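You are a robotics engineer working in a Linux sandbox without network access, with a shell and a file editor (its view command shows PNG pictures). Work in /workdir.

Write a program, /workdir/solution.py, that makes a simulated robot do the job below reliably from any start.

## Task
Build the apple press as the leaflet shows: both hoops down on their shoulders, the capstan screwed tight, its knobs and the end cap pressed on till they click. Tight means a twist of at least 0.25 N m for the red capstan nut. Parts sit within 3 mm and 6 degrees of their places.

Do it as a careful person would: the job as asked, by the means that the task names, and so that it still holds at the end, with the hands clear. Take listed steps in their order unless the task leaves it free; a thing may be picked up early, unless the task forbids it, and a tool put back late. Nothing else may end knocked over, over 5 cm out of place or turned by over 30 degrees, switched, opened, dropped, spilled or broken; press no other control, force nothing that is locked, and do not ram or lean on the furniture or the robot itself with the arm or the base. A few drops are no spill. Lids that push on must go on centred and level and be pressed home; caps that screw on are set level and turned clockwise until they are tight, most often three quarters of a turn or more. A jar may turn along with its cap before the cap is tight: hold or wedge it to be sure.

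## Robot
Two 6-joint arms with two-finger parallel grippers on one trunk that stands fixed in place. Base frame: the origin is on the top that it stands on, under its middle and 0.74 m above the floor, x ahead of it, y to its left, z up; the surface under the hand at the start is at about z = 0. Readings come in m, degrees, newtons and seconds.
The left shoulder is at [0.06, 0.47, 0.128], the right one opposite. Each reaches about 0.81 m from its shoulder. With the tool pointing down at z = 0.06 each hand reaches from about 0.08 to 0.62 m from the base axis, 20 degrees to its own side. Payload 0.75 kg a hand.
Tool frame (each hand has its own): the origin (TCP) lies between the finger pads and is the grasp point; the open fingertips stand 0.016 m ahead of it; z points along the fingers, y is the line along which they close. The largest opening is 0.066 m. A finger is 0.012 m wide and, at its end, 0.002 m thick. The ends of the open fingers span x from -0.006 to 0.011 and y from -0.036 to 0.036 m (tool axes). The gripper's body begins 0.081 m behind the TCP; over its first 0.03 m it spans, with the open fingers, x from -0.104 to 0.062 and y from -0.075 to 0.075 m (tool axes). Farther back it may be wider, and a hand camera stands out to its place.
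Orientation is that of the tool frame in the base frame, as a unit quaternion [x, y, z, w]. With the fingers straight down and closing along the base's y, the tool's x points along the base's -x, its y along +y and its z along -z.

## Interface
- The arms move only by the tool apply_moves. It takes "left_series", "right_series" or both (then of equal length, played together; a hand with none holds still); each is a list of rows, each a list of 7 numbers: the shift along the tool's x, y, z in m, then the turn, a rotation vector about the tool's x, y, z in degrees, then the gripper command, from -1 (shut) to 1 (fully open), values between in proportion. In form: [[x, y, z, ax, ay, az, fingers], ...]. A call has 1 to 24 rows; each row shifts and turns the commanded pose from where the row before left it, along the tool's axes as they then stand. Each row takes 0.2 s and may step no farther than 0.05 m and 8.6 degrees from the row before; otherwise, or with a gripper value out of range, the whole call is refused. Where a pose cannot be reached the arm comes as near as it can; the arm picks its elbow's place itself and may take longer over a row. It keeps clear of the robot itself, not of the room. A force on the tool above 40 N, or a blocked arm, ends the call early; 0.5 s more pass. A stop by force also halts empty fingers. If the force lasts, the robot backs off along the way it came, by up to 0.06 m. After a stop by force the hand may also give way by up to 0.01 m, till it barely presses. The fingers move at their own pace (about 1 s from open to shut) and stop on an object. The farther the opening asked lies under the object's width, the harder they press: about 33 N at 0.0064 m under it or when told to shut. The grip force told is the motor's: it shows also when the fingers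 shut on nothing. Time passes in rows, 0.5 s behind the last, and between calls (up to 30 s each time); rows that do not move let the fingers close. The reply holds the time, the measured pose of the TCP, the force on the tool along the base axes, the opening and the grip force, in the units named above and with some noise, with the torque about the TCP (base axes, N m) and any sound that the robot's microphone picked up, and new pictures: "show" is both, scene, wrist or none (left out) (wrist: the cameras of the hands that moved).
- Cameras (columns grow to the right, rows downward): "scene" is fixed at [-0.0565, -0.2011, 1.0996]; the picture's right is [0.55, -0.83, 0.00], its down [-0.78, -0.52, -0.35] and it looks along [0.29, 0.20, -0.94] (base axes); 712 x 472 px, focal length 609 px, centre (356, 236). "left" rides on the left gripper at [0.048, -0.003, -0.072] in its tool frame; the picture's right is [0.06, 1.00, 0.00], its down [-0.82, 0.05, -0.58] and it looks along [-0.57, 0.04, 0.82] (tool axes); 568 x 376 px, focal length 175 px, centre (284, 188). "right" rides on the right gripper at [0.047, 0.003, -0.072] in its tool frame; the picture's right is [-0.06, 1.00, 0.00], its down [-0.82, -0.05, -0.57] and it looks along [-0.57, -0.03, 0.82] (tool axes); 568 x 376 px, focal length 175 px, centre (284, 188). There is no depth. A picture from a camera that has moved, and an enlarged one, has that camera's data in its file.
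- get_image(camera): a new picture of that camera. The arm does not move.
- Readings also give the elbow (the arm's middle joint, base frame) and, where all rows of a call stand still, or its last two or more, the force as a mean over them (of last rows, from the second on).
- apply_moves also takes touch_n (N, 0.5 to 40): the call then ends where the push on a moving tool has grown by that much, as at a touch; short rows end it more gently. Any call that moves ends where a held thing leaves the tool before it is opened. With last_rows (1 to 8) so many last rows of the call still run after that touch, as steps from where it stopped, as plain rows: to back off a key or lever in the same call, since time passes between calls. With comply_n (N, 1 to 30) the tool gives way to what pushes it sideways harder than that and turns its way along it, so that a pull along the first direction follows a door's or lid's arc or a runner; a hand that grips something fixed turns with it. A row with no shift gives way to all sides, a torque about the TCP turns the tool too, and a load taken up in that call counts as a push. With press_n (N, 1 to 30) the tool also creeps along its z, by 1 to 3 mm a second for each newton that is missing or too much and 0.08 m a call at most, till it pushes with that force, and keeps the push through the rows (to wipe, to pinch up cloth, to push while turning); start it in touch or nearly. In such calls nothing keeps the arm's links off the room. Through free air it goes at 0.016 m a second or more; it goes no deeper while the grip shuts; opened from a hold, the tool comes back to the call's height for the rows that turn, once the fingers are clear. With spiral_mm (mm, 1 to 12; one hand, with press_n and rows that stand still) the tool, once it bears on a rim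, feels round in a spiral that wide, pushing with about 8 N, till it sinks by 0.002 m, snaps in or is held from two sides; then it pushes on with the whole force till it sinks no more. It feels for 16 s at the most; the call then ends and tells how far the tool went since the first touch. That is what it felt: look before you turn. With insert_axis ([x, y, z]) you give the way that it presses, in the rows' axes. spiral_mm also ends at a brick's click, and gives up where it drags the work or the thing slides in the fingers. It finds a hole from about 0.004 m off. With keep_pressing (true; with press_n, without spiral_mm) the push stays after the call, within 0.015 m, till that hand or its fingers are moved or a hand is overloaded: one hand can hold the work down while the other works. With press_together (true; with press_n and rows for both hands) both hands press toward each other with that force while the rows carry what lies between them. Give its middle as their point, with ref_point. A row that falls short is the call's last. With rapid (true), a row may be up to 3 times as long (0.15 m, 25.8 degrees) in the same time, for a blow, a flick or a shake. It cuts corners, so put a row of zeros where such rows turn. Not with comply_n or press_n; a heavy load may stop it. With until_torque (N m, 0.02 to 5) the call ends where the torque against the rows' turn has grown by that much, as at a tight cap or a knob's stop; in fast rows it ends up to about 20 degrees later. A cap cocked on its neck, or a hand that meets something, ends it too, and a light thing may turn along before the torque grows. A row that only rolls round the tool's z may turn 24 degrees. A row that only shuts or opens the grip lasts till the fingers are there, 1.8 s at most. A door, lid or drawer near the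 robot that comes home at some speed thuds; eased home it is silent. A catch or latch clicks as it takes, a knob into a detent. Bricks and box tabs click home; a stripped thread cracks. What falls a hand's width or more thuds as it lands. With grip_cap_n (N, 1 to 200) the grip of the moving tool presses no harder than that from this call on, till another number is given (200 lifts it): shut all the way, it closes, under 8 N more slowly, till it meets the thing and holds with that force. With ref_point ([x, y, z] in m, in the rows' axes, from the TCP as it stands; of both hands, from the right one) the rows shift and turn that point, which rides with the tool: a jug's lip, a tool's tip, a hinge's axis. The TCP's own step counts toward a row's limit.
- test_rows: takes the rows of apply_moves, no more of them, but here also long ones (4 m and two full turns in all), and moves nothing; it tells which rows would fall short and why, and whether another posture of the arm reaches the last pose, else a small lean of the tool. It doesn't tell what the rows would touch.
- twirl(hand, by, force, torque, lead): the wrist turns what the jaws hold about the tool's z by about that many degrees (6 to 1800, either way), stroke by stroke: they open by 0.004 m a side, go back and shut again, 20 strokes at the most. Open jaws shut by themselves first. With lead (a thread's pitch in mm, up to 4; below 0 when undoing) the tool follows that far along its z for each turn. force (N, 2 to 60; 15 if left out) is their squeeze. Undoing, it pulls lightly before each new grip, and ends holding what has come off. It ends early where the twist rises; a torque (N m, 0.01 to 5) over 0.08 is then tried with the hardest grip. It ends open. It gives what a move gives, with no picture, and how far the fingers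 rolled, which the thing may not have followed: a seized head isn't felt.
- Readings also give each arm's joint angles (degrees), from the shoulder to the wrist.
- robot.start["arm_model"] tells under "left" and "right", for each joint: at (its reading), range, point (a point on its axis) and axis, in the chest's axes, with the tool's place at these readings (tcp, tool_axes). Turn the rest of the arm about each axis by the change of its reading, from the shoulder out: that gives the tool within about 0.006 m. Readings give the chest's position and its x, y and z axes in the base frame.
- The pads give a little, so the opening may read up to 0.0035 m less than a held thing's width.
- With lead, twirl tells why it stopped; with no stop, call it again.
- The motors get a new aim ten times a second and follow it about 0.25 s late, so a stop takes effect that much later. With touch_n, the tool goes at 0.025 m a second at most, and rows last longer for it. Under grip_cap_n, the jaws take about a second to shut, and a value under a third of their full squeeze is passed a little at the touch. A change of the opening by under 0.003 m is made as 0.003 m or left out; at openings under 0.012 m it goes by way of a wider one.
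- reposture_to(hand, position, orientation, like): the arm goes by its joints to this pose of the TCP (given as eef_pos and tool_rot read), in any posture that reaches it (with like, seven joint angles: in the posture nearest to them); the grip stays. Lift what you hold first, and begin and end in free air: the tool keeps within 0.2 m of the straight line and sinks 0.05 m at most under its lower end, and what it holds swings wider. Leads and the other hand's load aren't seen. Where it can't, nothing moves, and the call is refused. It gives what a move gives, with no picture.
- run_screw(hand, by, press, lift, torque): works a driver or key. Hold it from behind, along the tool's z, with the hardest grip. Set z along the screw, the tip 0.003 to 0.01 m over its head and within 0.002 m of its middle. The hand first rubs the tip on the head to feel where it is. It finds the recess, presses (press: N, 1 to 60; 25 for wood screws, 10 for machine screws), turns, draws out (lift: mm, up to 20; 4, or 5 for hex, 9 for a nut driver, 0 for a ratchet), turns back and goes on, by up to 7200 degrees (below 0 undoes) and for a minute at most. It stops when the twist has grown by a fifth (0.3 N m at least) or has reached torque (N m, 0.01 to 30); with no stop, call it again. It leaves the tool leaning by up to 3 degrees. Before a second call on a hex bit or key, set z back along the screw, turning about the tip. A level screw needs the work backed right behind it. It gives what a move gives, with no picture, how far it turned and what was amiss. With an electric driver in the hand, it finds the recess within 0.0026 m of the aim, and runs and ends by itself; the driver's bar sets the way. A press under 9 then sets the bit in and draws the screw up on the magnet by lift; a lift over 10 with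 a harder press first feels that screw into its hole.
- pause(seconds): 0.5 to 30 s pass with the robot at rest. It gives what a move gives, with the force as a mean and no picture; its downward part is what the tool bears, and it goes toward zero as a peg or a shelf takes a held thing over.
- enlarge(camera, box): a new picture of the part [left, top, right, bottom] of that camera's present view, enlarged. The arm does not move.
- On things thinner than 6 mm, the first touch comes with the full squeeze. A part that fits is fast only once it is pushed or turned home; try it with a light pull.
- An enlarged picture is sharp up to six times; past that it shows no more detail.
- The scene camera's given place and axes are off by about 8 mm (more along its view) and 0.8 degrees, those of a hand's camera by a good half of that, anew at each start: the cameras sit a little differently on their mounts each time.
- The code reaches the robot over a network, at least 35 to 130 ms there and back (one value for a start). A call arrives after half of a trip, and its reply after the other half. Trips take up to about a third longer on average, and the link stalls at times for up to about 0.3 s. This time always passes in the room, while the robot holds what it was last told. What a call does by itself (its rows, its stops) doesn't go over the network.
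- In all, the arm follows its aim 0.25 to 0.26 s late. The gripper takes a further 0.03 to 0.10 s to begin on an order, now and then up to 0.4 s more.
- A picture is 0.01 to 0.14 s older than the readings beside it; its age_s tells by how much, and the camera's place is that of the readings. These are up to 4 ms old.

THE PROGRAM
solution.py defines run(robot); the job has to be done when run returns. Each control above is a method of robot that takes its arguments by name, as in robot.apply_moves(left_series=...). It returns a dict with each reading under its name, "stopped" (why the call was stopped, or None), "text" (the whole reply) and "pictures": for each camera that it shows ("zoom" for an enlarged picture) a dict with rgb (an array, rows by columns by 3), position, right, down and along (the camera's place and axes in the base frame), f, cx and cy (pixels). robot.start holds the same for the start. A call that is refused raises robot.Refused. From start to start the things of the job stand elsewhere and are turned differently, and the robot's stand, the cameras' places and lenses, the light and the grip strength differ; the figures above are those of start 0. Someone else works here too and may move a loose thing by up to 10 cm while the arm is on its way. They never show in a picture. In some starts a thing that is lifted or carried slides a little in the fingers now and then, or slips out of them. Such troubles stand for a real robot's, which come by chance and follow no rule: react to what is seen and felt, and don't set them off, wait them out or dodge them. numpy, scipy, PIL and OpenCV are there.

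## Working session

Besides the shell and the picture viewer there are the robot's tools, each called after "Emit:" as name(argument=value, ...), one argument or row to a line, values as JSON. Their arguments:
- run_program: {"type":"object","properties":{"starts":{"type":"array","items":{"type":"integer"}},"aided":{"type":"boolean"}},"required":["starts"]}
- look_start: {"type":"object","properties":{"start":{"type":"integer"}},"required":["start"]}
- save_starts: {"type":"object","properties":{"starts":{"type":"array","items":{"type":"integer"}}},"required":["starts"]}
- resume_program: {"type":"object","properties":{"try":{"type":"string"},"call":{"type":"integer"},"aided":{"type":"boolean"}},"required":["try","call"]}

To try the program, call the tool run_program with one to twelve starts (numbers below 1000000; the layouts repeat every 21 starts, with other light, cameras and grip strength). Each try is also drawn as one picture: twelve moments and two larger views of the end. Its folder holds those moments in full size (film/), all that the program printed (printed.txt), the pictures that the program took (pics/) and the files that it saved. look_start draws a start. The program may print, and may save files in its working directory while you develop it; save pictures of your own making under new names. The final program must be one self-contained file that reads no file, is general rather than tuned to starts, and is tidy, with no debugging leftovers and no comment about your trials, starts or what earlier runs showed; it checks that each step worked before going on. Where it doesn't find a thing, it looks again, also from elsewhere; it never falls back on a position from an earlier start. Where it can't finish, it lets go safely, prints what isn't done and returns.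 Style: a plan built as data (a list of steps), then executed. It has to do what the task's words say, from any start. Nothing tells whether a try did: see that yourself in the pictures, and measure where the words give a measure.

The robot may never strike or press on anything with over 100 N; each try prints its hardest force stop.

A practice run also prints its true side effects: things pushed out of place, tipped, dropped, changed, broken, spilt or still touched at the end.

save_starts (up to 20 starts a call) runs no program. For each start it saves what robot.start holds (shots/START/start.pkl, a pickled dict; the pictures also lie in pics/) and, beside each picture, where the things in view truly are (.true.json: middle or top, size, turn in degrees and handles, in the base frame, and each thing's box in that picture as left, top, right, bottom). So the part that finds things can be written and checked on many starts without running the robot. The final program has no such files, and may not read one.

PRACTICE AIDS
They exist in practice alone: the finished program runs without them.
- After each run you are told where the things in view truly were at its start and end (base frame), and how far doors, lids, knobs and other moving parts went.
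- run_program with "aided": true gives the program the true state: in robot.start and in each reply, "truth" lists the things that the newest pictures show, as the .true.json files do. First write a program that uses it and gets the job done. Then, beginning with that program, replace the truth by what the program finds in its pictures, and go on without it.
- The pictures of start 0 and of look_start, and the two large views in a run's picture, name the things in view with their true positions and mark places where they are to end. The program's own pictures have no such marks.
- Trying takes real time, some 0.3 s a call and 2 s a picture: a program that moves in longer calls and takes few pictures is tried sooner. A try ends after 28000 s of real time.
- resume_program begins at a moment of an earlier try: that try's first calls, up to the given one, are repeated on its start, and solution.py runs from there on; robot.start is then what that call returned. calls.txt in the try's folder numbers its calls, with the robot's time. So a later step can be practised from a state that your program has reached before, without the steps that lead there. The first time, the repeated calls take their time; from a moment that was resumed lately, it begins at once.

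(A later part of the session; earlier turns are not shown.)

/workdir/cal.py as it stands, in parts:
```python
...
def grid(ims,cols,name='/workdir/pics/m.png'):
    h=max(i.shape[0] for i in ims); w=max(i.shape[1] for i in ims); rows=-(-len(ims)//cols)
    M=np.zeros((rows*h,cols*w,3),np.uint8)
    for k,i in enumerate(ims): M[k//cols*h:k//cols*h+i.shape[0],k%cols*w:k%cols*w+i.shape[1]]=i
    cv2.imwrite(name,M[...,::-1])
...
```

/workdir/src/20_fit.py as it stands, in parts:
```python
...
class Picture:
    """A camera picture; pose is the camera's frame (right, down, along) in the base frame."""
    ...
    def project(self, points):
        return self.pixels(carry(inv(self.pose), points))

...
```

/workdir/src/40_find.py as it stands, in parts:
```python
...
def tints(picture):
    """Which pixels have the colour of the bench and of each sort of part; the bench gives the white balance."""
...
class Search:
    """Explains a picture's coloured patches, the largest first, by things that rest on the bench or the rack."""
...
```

View /workdir/pics/m.png

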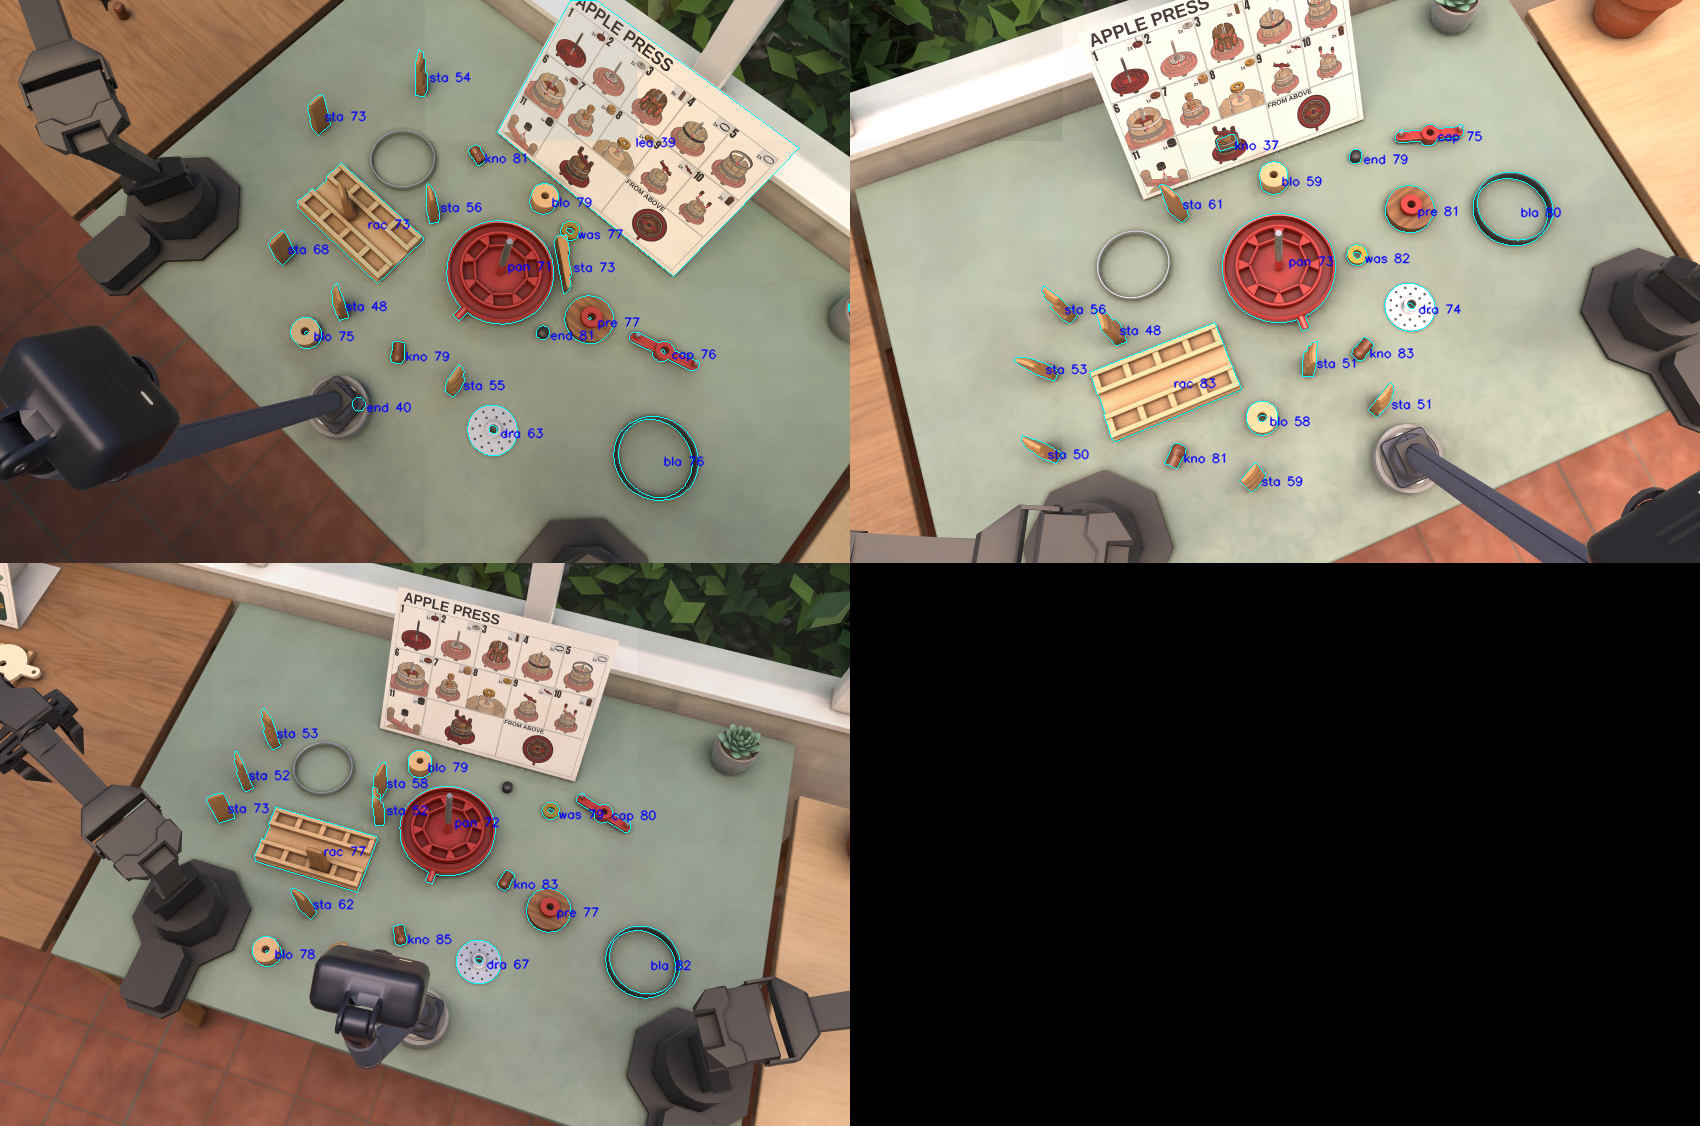

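```bash
cd /workdir && cat > t1.py <<'E'
from cal import *
ims=[];top=[]
C=dict(bench=(0,90,0),red=(255,0,0),wood=(220,140,40),brass=(255,255,0),black=(0,0,200),pale=(255,255,255))
for s in (1,2,5):
    D=pickle.load(open(f'data/s{s}.pkl','rb')); n,data,pose,_=D['pics'][0]; pic=Picture(data); pic.pose=pose; S=Search(pic,[])
    im=np.zeros((*S.open.shape,3),np.uint8)
    for k,c in C.items(): im[S.tints[k]]=c
    im[~S.open]//=3; ims.append(cv2.resize(im,(570,378),interpolation=cv2.INTER_AREA))
    t=[t for t in D['truth'] if 'silver' in t['name']][0]; c=pic.project(np.array(t['centre'])).astype(int); a=pic.rgb[c[1]-150:c[1]+150,c[0]-140:c[0]+140]
    k=S.small.f/pic.f; b=cv2.resize(im[int((c[1]-150)*k):int((c[1]+150)*k),int((c[0]-140)*k):int((c[0]+140)*k)],(280,300),interpolation=0); top.append(np.hstack([a,b]))
grid(ims+top,3)
E
python3 t1.py
```

```text
(no output)
```

View /workdir/pics/m.png

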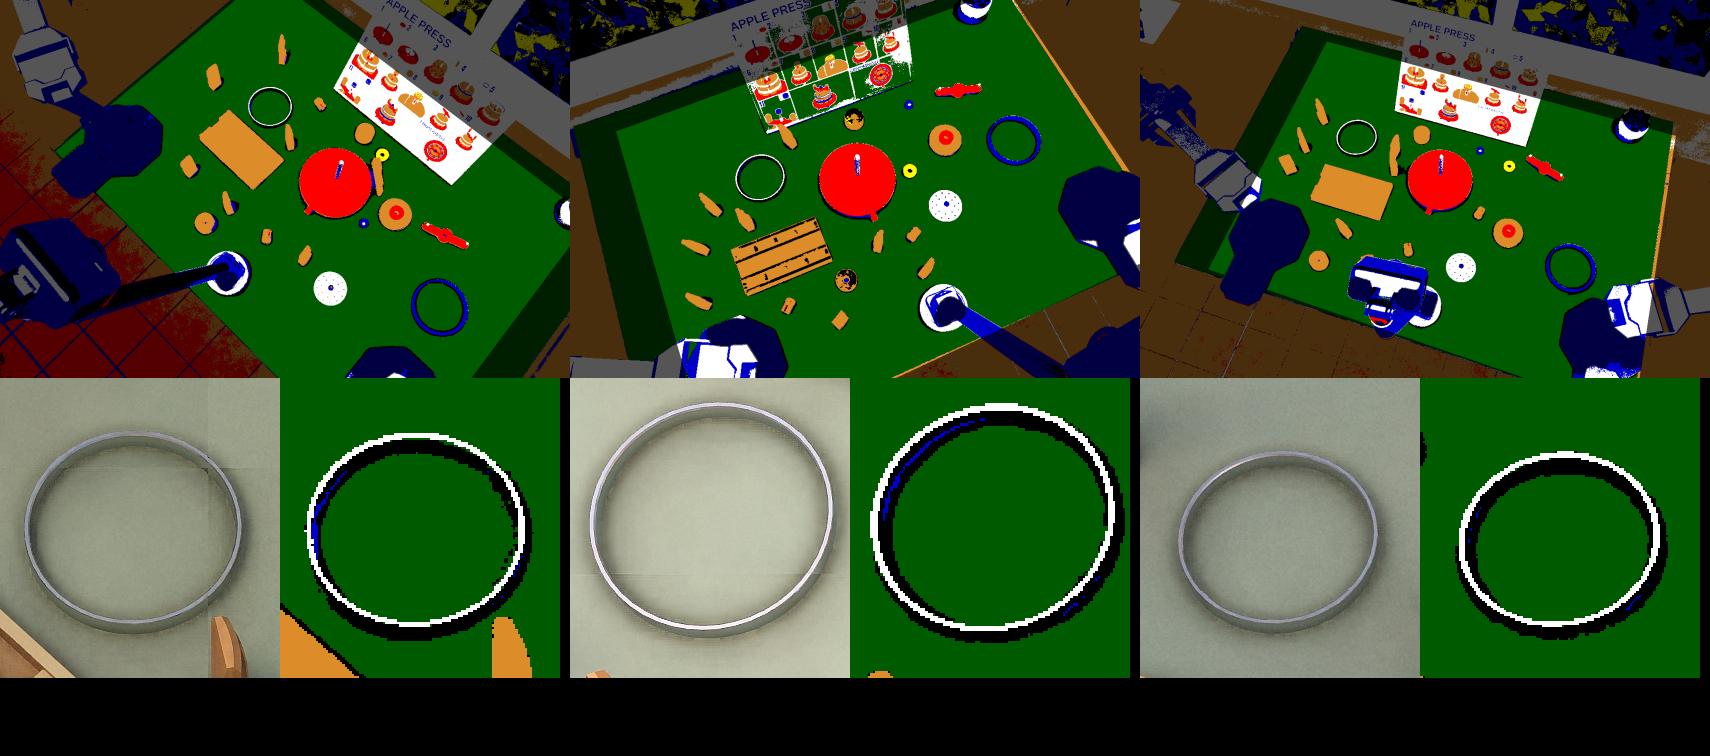

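```bash
cd /workdir && ls && wc -l src/*.py && cat src/00_head.py src/10_mesh.py
```

```text
build.py
cal.py
cal_fing.py
cal_pan.py
cal_parts.py
data
dev.py
kin_err.py
mont.py
old
pan_cal.pkl
pics
plot.py
prep.py
runs
shots
solution.py
src
start0
t1.py
t2.py
t_find.py
x
   88 src/00_head.py
   77 src/10_mesh.py
  178 src/20_fit.py
  133 src/25_parts.py
  116 src/30_arm.py
  155 src/40_find.py
  747 total
"""Builds the apple press of the leaflet with two arms.

Every part is found by fitting its model to the pictures. The hand's camera then steers each
grasp and each insertion, because the arms' own readings are some degrees off.
"""
import copy
import itertools
from dataclasses import dataclass, field

import cv2
import numpy as np
from scipy.optimize import least_squares
from scipy.spatial import cKDTree
from scipy.spatial.transform import Rotation

cv2.setNumThreads(1)

MM = 0.001
DEG = np.pi / 180
X, Y, Z = np.eye(3)


# ---------------------------------------------------------------- poses (4 x 4 matrices)

def unit(v):
    return v / np.maximum(np.linalg.norm(v, axis=-1, keepdims=True), 1e-12)


def frame(rotation=None, position=(0, 0, 0)):
    pose = np.eye(4)
    if rotation is not None:
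        pose[:3, :3] = rotation
    pose[:3, 3] = position
    return pose


def shift(x=0.0, y=0.0, z=0.0):
    return frame(None, (x, y, z))


def turn(vector):
    return frame(cv2.Rodrigues(np.array(vector, float))[0])


def twist(six):
    """The pose that shifts by the first three numbers and turns by the last three."""
    return frame(turn(six[3:])[:3, :3], six[:3])


def rotvec(pose):
    return Rotation.from_matrix(pose[:3, :3]).as_rotvec()


def six_of(pose):
    return np.r_[pose[:3, 3], rotvec(pose)]


def inv(pose):
    back = pose[:3, :3].T
    return frame(back, -back @ pose[:3, 3])


def carry(pose, points):
    return np.asarray(points) @ pose[:3, :3].T + pose[:3, 3]


def yaw_of(pose):
    return np.arctan2(pose[1, 0], pose[0, 0])


def wrap(angle, period=2 * np.pi):
    return (angle + period / 2) % period - period / 2


def flat(x, y, yaw=0.0, z=0.0):
    return shift(x, y, z) @ turn(yaw * Z)


def turn_onto(a, b):
    """The smallest turn that takes direction a to direction b."""
    axis = np.cross(a, b)
    return turn(unit(axis) * np.arctan2(np.linalg.norm(axis), np.dot(a, b)))


def between(a, b, share):
    """The pose that lies this share of the way from a to b."""
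    return a @ twist(share * six_of(inv(a) @ b))


# ---------------------------------------------------------------- shapes

COLOURS = {'table': (130, 150, 130), 'red': (185, 55, 55), 'oak': (190, 135, 75), 'beech': (235, 180, 115),
           'walnut': (125, 68, 38), 'ply': (155, 98, 55), 'steel': (160, 168, 188), 'black': (34, 34, 37),
           'brass': (180, 150, 50), 'paper': (250, 245, 230)}


class Mesh:
    """Closed triangle surfaces, each lofted through rings of points (given in mm)."""

    def __init__(self, *solids):
        points, faces, colours, self.spans = [], [], [], []
        count = 0
        for rings, hollow, colour in solids:
            rings = np.asarray(rings, float) * MM
            k, n = rings.shape[:2]
            index = np.arange(k * n).reshape(k, n)
            a, b = (index, np.roll(index, -1, 0)) if hollow else (index[:-1], index[1:])
            a2, b2 = np.roll(a, -1, 1), np.roll(b, -1, 1)
            tris = [np.stack([a, a2, b2], -1).reshape(-1, 3), np.stack([a, b2, b], -1).reshape(-1, 3)]
            if not hollow:
                for ring in (index[0][::-1], index[-1]):
                    tris.append(np.stack([np.full(n - 2, ring[0]), ring[1:-1], ring[2:]], -1))
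            tris, corners = np.vstack(tris), rings.reshape(-1, 3)
            if np.linalg.det(corners[tris]).sum() < 0:
                tris = tris[:, ::-1]
            points.append(corners)
            faces.append(tris + count)
            colours += [COLOURS[colour]] * len(tris)
            self.spans.append(slice(count, count + k * n))
            count += k * n
        self.points, self.faces, self.colours = np.vstack(points), np.vstack(faces), np.array(colours, float)
        corners = self.points[self.faces]
        self.normals = unit(np.cross(corners[:, 1] - corners[:, 0], corners[:, 2] - corners[:, 0]))
        sides = np.stack([self.faces, np.roll(self.faces, -1, 1)], -1).reshape(-1, 2)
        order = np.argsort(sides.min(1) * count + sides.max(1), kind='stable')
        self.edges = sides[order[::2]]
        self.wings = np.stack([order[::2], order[1::2]], -1) // 3
        first, second = self.normals[self.wings[:, 0]], self.normals[self.wings[:, 1]]
        self.sharp = (first * second).sum(1) < np.cos(32 * DEG)
        self.middle = (self.points.min(0) + self.points.max(0)) / 2
        self.radius = np.linalg.norm(self.points - self.middle, axis=1).max()

    def skin(self, spacing):
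        """Points all over the surface, about this far apart."""
        corners = self.points[self.faces]
        spots = []
        for triangle in corners:
            lengths = np.linalg.norm(triangle - np.roll(triangle, 1, 0), axis=1)
            a, b, c = np.roll(triangle, -lengths.argmin() - 1, 0)
            u, v = np.meshgrid(*(np.linspace(0, 1, int(1.5 * size / spacing) + 2) for size in (lengths.max(), lengths.min())))
            spots.append(a + u.reshape(-1, 1) * (b - a + v.reshape(-1, 1) * (c - b)))
        spots = np.vstack([self.points, *spots])
        return spots[np.unique(np.floor(spots / spacing) @ [1, 1e3, 1e6], return_index=True)[1]]


def lathe(colour, profile, hollow=False, pose=None, sides=32):
    """A solid of revolution about z from a profile of (radius, height) pairs."""
    angles = np.arange(sides) * 2 * np.pi / sides
    grow = 1 + (np.pi / sides) ** 2 / 3
    rings = np.array([np.c_[grow * r * np.cos(angles), grow * r * np.sin(angles), np.full(sides, z)] for r, z in profile])
    return (rings if pose is None else carry(pose, rings)), hollow, colour


def tube(colour, inner, outer, low, high, sides=32):
    return lathe(colour, [(inner, low), (outer, low), (outer, high), (inner, high)], True, sides=sides)


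def prism(colour, outline, low, high, pose=None):
    rings = np.array([[(x, y, z) for x, y in outline] for z in (low, high)])
    return (rings if pose is None else carry(pose, rings)), False, colour


def box(colour, xs, ys, zs, pose=None):
    return prism(colour, [(xs[0], ys[0]), (xs[1], ys[0]), (xs[1], ys[1]), (xs[0], ys[1])], *zs, pose)
```

```bash
cd /workdir && cat src/20_fit.py src/25_parts.py
```

```text
# ---------------------------------------------------------------- pictures and model fitting

class Picture:
    """A camera picture; pose is the camera's frame (right, down, along) in the base frame."""

    def __init__(self, data):
        self.rgb = np.asarray(data['rgb'])
        self.smooth = cv2.GaussianBlur(self.rgb.astype(np.float32), (0, 0), 0.7)
        self.f, self.centre = data['f'], np.array([data['cx'], data['cy']]) - 0.5
        self.size = np.array(self.rgb.shape[1::-1])
        u, _, vt = np.linalg.svd(np.c_[data['right'], data['down'], data['along']])
        self.told = frame(u @ vt, data['position'])
        self.pose = self.told
        self.covers = []        # the robot's own meshes in view, with their poses in the camera's frame

    def shrunk(self, scale):
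        small = copy.copy(self)
        small.smooth = cv2.resize(self.smooth, None, fx=scale, fy=scale, interpolation=cv2.INTER_AREA)
        small.f, small.centre = self.f * scale, (self.centre + 0.5) * scale - 0.5
        small.size = np.array(small.smooth.shape[1::-1])
        return small

    def pixels(self, points):
        """Where points of the camera's frame show."""
        return self.centre + self.f * points[..., :2] / np.maximum(points[..., 2:], 1e-3)

    def project(self, points):
        return self.pixels(carry(inv(self.pose), points))

    def inside(self, pixels, margin=0):
        return ((pixels >= margin) & (pixels <= self.size - 1 - margin)).all(-1)

    def on_plane(self, pixels, height=0.0):
        """The points at this height that show at the pixels."""
        rays = (np.asarray(pixels, float) - self.centre) / self.f @ self.pose[:3, :2].T + self.pose[:3, 2]
        return self.pose[:3, 3] + rays * (height - self.pose[2, 3]) / np.minimum(rays[..., 2:], -1e-3)

    def sample(self, image, pixels):
        where = pixels.astype(np.float32)
        return cv2.remap(image, where[..., 0], where[..., 1], cv2.INTER_LINEAR, borderMode=cv2.BORDER_REPLICATE)


def facets(picture, mesh, pose):
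    """A mesh's corners in the camera's frame, which faces are turned to it, and their shaded colours."""
    points = carry(pose, mesh.points)
    normals = mesh.normals @ pose[:3, :3].T
    front = (normals * points[mesh.faces[:, 0]]).sum(1) < 0
    return points, front, mesh.colours * (0.62 + 0.38 * normals @ picture.pose[2, :3])[:, None]


def depths_behind(rays, triangles):
    """For each ray and triangle, the depth at which they meet (infinite where they don't)."""
    weights = np.cross(np.roll(triangles, -1, 1), np.roll(triangles, -2, 1))
    weights /= np.minimum((weights[:, 0] * triangles[:, 0]).sum(1), -1e-18)[:, None, None]
    a, b, c = (rays.astype(np.float32) @ weights[:, k].T.astype(np.float32) for k in range(3))
    hit = (a >= 0) & (b >= 0) & (c >= 0)
    depths = np.full(a.shape, np.inf, np.float32)
    depths[hit] = 1 / np.maximum(a[hit] + b[hit] + c[hit], 1e-9)
    return depths


class Outline:
    """Points on the visible edges of a mesh, with the picture's edges that lie near each."""

    def __init__(self, picture, mesh, pose, blockers, reach, most=500):
        self.picture = picture
        points, front, shades = facets(picture, mesh, pose)
        seen = front[mesh.wings]
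        chosen = np.flatnonzero(((seen[:, 0] != seen[:, 1]) | (mesh.sharp & seen[:, 0]))
                                & (points[mesh.edges, 2].min(1) > 0.005))
        ends = picture.pixels(points[mesh.edges[chosen]])
        lengths = np.minimum(np.linalg.norm(ends[:, 1] - ends[:, 0], axis=1), 600)
        total = np.cumsum(lengths)
        marks = np.arange(1.0, lengths.sum(), max(2.5, lengths.sum() / (1.6 * most)))
        which = np.searchsorted(total, marks)
        edge, share = chosen[which], (1 - (total[which] - marks) / lengths[which])[:, None]
        spots = points[mesh.edges[edge, 0]] * (1 - share) + points[mesh.edges[edge, 1]] * share
        pixels = picture.pixels(spots)
        along = unit(ends[which, 1] - ends[which, 0])
        keep = picture.inside(pixels, 3)
        edge, share, spots, pixels, along = (v[keep] for v in (edge, share, spots, pixels, along))

        triangles, colours = [points[mesh.faces[front]]], [shades[front]]
        for other, other_pose in blockers:
            corners, facing, tones = facets(picture, other, other_pose)
            triangles.append(corners[other.faces[facing]])
            colours.append(tones[facing])
        triangles, colours = np.vstack(triangles), np.vstack(colours)
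        corners = picture.pixels(triangles)
        near = (corners.max(1) >= pixels.min(0, initial=1e9)).all(1) & (corners.min(1) <= pixels.max(0, initial=-1e9)).all(1)
        near[0] = True
        gaps = depths_behind(spots / spots[:, 2:], triangles[near]) - spots[:, 2:].astype(np.float32)
        keep = gaps.min(1) > -0.7 * MM
        gaps[gaps < 0.7 * MM] = np.inf
        behind = np.where(np.isfinite(gaps.min(1))[:, None], colours[near][gaps.argmin(1)], COLOURS['table'])
        wings = mesh.wings[edge]
        left, right = (np.where(front[wings[:, k]][:, None], shades[wings[:, k]], behind) for k in (0, 1))
        expected = np.where((front[wings[:, 0]] | front[wings[:, 1]])[:, None], right - left, 0)[keep]

        self.ends, self.share = mesh.edges[edge[keep]], share[keep]
        self.points = mesh.points[self.ends[:, 0]] * (1 - self.share) + mesh.points[self.ends[:, 1]] * self.share
        self.pixels, along = pixels[keep], along[keep]
        self.across = np.c_[-along[:, 1], along[:, 0]]
        self.worth = np.clip(np.linalg.norm(expected, axis=1) / 60, 0.15, 1)
        self.offsets, self.strengths = self._edges(along, expected, int(reach))

    def _edges(self, along, expected, reach, count=5):
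        """The strongest steps of colour across each edge point; those that go the wrong way count little."""
        if not len(self.pixels):
            return np.zeros((0, count)), np.zeros((0, count))
        steps = np.arange(-reach - 2, reach + 3)
        line = self.pixels[:, None] + steps[:, None] * self.across[:, None]
        profile = sum(self.picture.sample(self.picture.smooth, line + k * along[:, None]) for k in (-1.2, 0, 1.2)) / 3
        slope = profile[:, 2:] - profile[:, :-2]
        size = np.linalg.norm(slope, axis=2)
        a, b, c = size[:, :-2], size[:, 1:-1], size[:, 2:]
        agrees = (unit(slope[:, 1:-1]) * unit(expected)[:, None]).sum(2)
        contrast = b / (40 + profile[:, 2:-2].mean(2))
        strength = contrast ** 2 / (contrast ** 2 + 0.12 ** 2) * (b >= a) * (b > c)
        strength *= 1 - self.worth[:, None] * np.clip(0.55 - agrees, 0, 0.85)
        offset = steps[2:-2] + 0.5 * (a - c) / np.minimum(a - 2 * b + c, -1e-6)
        best = np.argsort(-strength, axis=1)[:, :count]
        return np.take_along_axis(np.clip(offset, -reach - 1, reach + 1), best, 1), np.take_along_axis(strength, best, 1)

    def moved(self, pose):
        """How far each point lies across its edge from where it was, with the mesh at this pose."""
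        return ((self.picture.pixels(carry(pose, self.points)) - self.pixels) * self.across).sum(1)

    def match(self, moved, spread):
        """For each point, the offset of the edge that it belongs to, a weight, and how well it matches."""
        likely = self.strengths * np.exp(-0.5 * ((self.offsets - moved[:, None]) / spread) ** 2)
        total = likely.sum(1)
        target = (likely * self.offsets).sum(1) / np.maximum(total, 1e-9)
        return target, self.worth * total / (total + 0.15), np.minimum(total, 1)


@dataclass
class Fit:
    x: np.ndarray
    covariance: np.ndarray
    scores: list
    counts: list

    @property
    def score(self):
        return np.dot(self.scores, self.counts) / max(sum(self.counts), 1)


def fit(targets, poses_of, prior, reaches=(10, 4), start=None):
    """Finds the numbers x for which the meshes' edges lie best on those in the pictures.

    targets are (picture, mesh, blockers); poses_of(x) gives each mesh's pose in its camera's frame.
    prior holds the spreads (or the covariance) of x about zero; reaches are the search widths in pixels.
    """
    prior = np.asarray(prior, float)
    firmness = np.linalg.inv(np.diag(prior ** 2) if prior.ndim == 1 else prior)
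    x = np.zeros(len(prior)) if start is None else np.array(start, float)
    for reach in reaches:
        outlines = [Outline(picture, mesh, pose, blockers, reach)
                    for (picture, mesh, blockers), pose in zip(targets, poses_of(x))]

        def moved(values):
            return [outline.moved(pose) for outline, pose in zip(outlines, poses_of(values))]

        slopes = np.stack([np.concatenate(moved(x + 1e-5 * e)) for e in np.eye(len(x))], 1) / 1e-5
        for spread in np.geomspace(reach / 2, max(0.8, reach / 8), 9):
            now = moved(x)
            matches = [outline.match(offsets, spread) for outline, offsets in zip(outlines, now)]
            target, weight, _ = (np.concatenate(v) for v in zip(*matches))
            weighted = slopes.T * weight / (2.0 + spread) ** 2
            information = weighted @ slopes + firmness
            x = x + np.linalg.solve(information, weighted @ (target - np.concatenate(now)) - firmness @ x)
    counts = [outline.worth.sum() for outline in outlines]
    scores = [outline.match(offsets, 1.2)[2] @ outline.worth / max(count, 1e-9)
              for outline, offsets, count in zip(outlines, moved(x), counts)]
    return Fit(x, np.linalg.inv(information), scores, counts)



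# ---------------------------------------------------------------- the parts (sizes in mm)

FLOOR, RIM, SPINDLE_TOP, BASKET = 24.3, 42.8, 172.0, 46.0


def pan_mesh():
    solids = [lathe('red', [(88, 19), (91.7, 21.7), (91.7, 38.8), (87.6, 38.8), (87.6, FLOOR), (69.8, FLOOR), (69.8, RIM),
                            (66.2, RIM), (66.2, FLOOR), (5.5, FLOOR), (5.5, 69)], sides=40),
              lathe('steel', [(5.9, 69), (5.9, 164), (4.8, SPINDLE_TOP)], sides=16),
              lathe('red', [(6.7, 88), (6.7, 112)], pose=shift(z=27) @ turn(-90 * DEG * Y), sides=16)]
    for k in range(8):
        solids.append(box('red', (42.5, 45.3), (-17.3, 17.3), (FLOOR, RIM), turn(k * 45 * DEG * Z)))
        solids.append(prism('red', [(43.6, 0), (64.4, -8.6), (64.4, 8.6)], FLOOR, 41.9, turn((k + 0.5) * 45 * DEG * Z)))
    return Mesh(*solids)


def stave_mesh():
    """Its origin is the foot of the flat face, and x points out of the basket."""
    def ring(radius, z, half=16.1):
        return [(0, half, z), (0, -half, z)] + [(np.sqrt(radius ** 2 - y ** 2) - BASKET, y, z) for y in np.linspace(-half, half, 7)]

    steps = [(64.8, 0), (64.8, 31), (60.3, 31.05), (60.3, 73), (56, 73.05), (56, 91), (51.8, 97)]
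    return Mesh(([ring(*step) for step in steps], False, 'oak'))


def capstan_mesh():
    arm = [(52.2 + 8.4 * np.cos(a), 8.4 * np.sin(a)) for a in np.linspace(-90, 90, 7) * DEG] + [(10, 8.4), (10, -8.4)]
    solids = [tube('red', 6.5, 15.5, 0, 20, 24)]
    for side in (np.eye(4), turn(np.pi * Z)):
        solids.append(prism('red', arm, 7.2, 15.9, side))
        solids.append(lathe('steel', [(3.95, 15.9), (3.95, 30.3), (2.5, 32)], pose=side @ shift(52.1), sides=12))
    return Mesh(*solids)


def finger_mesh(opening, whole=True):
    """Both fingers in the tool's frame: their wedges and, if whole, the loops that hide part of the view."""
    solids = []
    for side in (1, -1):
        rings = []
        for back in (0, 70):
            low, high, z = -1.9 - 0.343 * back, 8.4 + 0.195 * back, 14.7 - back
            inner = opening / MM / 2 - 0.15 + 0.092 * back
            outer = inner + 0.5 + 0.356 * back
            rings.append([(low, side * inner, z), (high, side * inner, z), (high, side * outer, z), (low, side * outer, z)])
        solids.append((rings, False, 'black'))
        if whole:
            solids.append(box('black', (10, 33), side * (opening / MM / 2 + np.array([3, 30])), (-62, -41)))
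    return Mesh(*solids)


def rack_mesh():
    solids = [box('beech', (-58, 58), (-105, 105), (0, 8))]
    for side in (1, -1):
        solids += [box('beech', side * np.array(xs), (-105, 105), (8, 21.7)) for xs in ((17.2, 24.8), (47.3, 54.9))]
        solids += [box('beech', (side * 24.8, side * 47.3), (y - 4.9, y + 4.9), (8, 20)) for y in range(-100, 101, 50)]
    return Mesh(*solids)


PAD = np.array([3.3, 0, 11]) * MM       # where the fingertips bear, in the tool's frame
LEANS = np.arange(-60, 61, 10) * DEG


@dataclass
class Grasp:
    pose: np.ndarray        # of the tool in the part's frame
    width: float
    lean: float
    penalty: float = 0.0


def grasps(point, width, spins=(0,), leans=LEANS, penalty=0.0):
    """Grasps at a point (mm). At spin 0 the fingers close along y; the tool leans about that line."""
    return [Grasp(shift(*np.multiply(point, MM)) @ turn(spin * DEG * Z) @ turn((np.pi - lean) * Y) @ shift(*-PAD),
                  width * MM, lean, penalty) for spin in spins for lean in leans]


def resting(mesh, *turns):
    """The mesh's pose on a top after these turns, with its middle over the origin."""
    pose = np.eye(4)
    for vector in turns:
        pose = turn(np.multiply(vector, DEG)) @ pose
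    middle = carry(pose, mesh.middle)
    return shift(-middle[0], -middle[1], -carry(pose, mesh.points)[:, 2].min()) @ pose


@dataclass(eq=False)
class Kind:
    name: str
    mesh: Mesh
    tint: str
    count: int = 1
    turns: int = 24         # how many turns about its axis leave it the same; 24 stands for round
    grasps: list = field(default_factory=list)
    tips: tuple = ()        # the turns by which it can lie on its side

    def __post_init__(self):
        self.rests = [np.eye(4)] + [resting(self.mesh, vector) for vector in self.tips]
        self.height = self.mesh.points[:, 2].max()
        self.skin = self.mesh.skin(2.5 * MM if self.mesh.radius < 0.2 else 8 * MM)
        self.twins = np.array([turn(2 * np.pi * k / self.turns * Z) for k in range(self.turns)])


PAN = Kind('pan', pan_mesh(), 'red', turns=1)
LEAFLET = Kind('leaflet', Mesh(box('paper', (0, 298), (-210, 210), (0, 1), turn(-59 * DEG * Y))), 'pale', turns=1)
RACK = Kind('rack', rack_mesh(), 'wood', turns=2)
DRAIN = Kind('drain plate', Mesh(lathe('steel', [(7.4, 0), (40.8, 0), (40.8, 3), (12.8, 3), (12.8, 18), (7.4, 18)], True)),
             'pale', grasps=grasps((0, 0, 12.5), 25.6))
STAVE = Kind('stave', stave_mesh(), 'wood', 8, 1, tips=((90, 0, 0), (-90, 0, 0), (0, -90, 0), (0, 83.6, 0)),
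             grasps=grasps((5, 0, 85), 10, (90, -90)) + grasps((6.5, 0, 60), 32.2, (0, 180), penalty=1.0))
BLACK_HOOP = Kind('black hoop', Mesh(tube('black', 62, 65, 0, 18, 48)), 'black', grasps=grasps((0, 63.5, 13), 3, (0, 180)))
SILVER_HOOP = Kind('silver hoop', Mesh(tube('steel', 58, 60.7, 0, 13, 48)), 'pale', grasps=grasps((0, 59.3, 8.5), 2.7, (0, 180)))
PRESS_PLATE = Kind('press plate', Mesh(tube('ply', 7, 40.4, 0, 16), tube('red', 7, 17.8, 16, 28)), 'wood',
                   grasps=grasps((0, 0, 24), 35.6))
BLOCK = Kind('block', Mesh(tube('beech', 6.9, 24, 0, 28)), 'wood', 2, grasps=grasps((0, 0, 20), 48))
WASHER = Kind('washer', Mesh(tube('brass', 7.2, 16.6, 0, 9)), 'brass', grasps=grasps((0, 0, 6.5), 33.2))
CAPSTAN = Kind('capstan', capstan_mesh(), 'red', turns=2, grasps=grasps((0, 0, 13), 31))
KNOB = Kind('knob', Mesh(lathe('walnut', [(4, 14), (4, 0), (10.3, 0), (10.3, 16.8), (11.76, 26.2), (8.8, 32.6), (3.6, 33.9)],
                               sides=24)), 'wood', 2, tips=((0, 86.8, 0),), grasps=grasps((0, 0, 12), 20.6, leans=1.5 * LEANS))
CAP = Kind('end cap', Mesh(lathe('black', [(10.4, 0), (10.4, 14), (7, 17.6), (1, 19)], sides=24)), 'black',
           grasps=grasps((0, 0, 9), 20.8))
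LOOSE = [PRESS_PLATE, CAPSTAN, BLACK_HOOP, SILVER_HOOP, DRAIN, BLOCK, WASHER, STAVE, KNOB, CAP]


@dataclass(eq=False)
class Thing:
    kind: Kind
    pose: np.ndarray

    @property
    def middle(self):
        return carry(self.pose, self.kind.mesh.middle)
```

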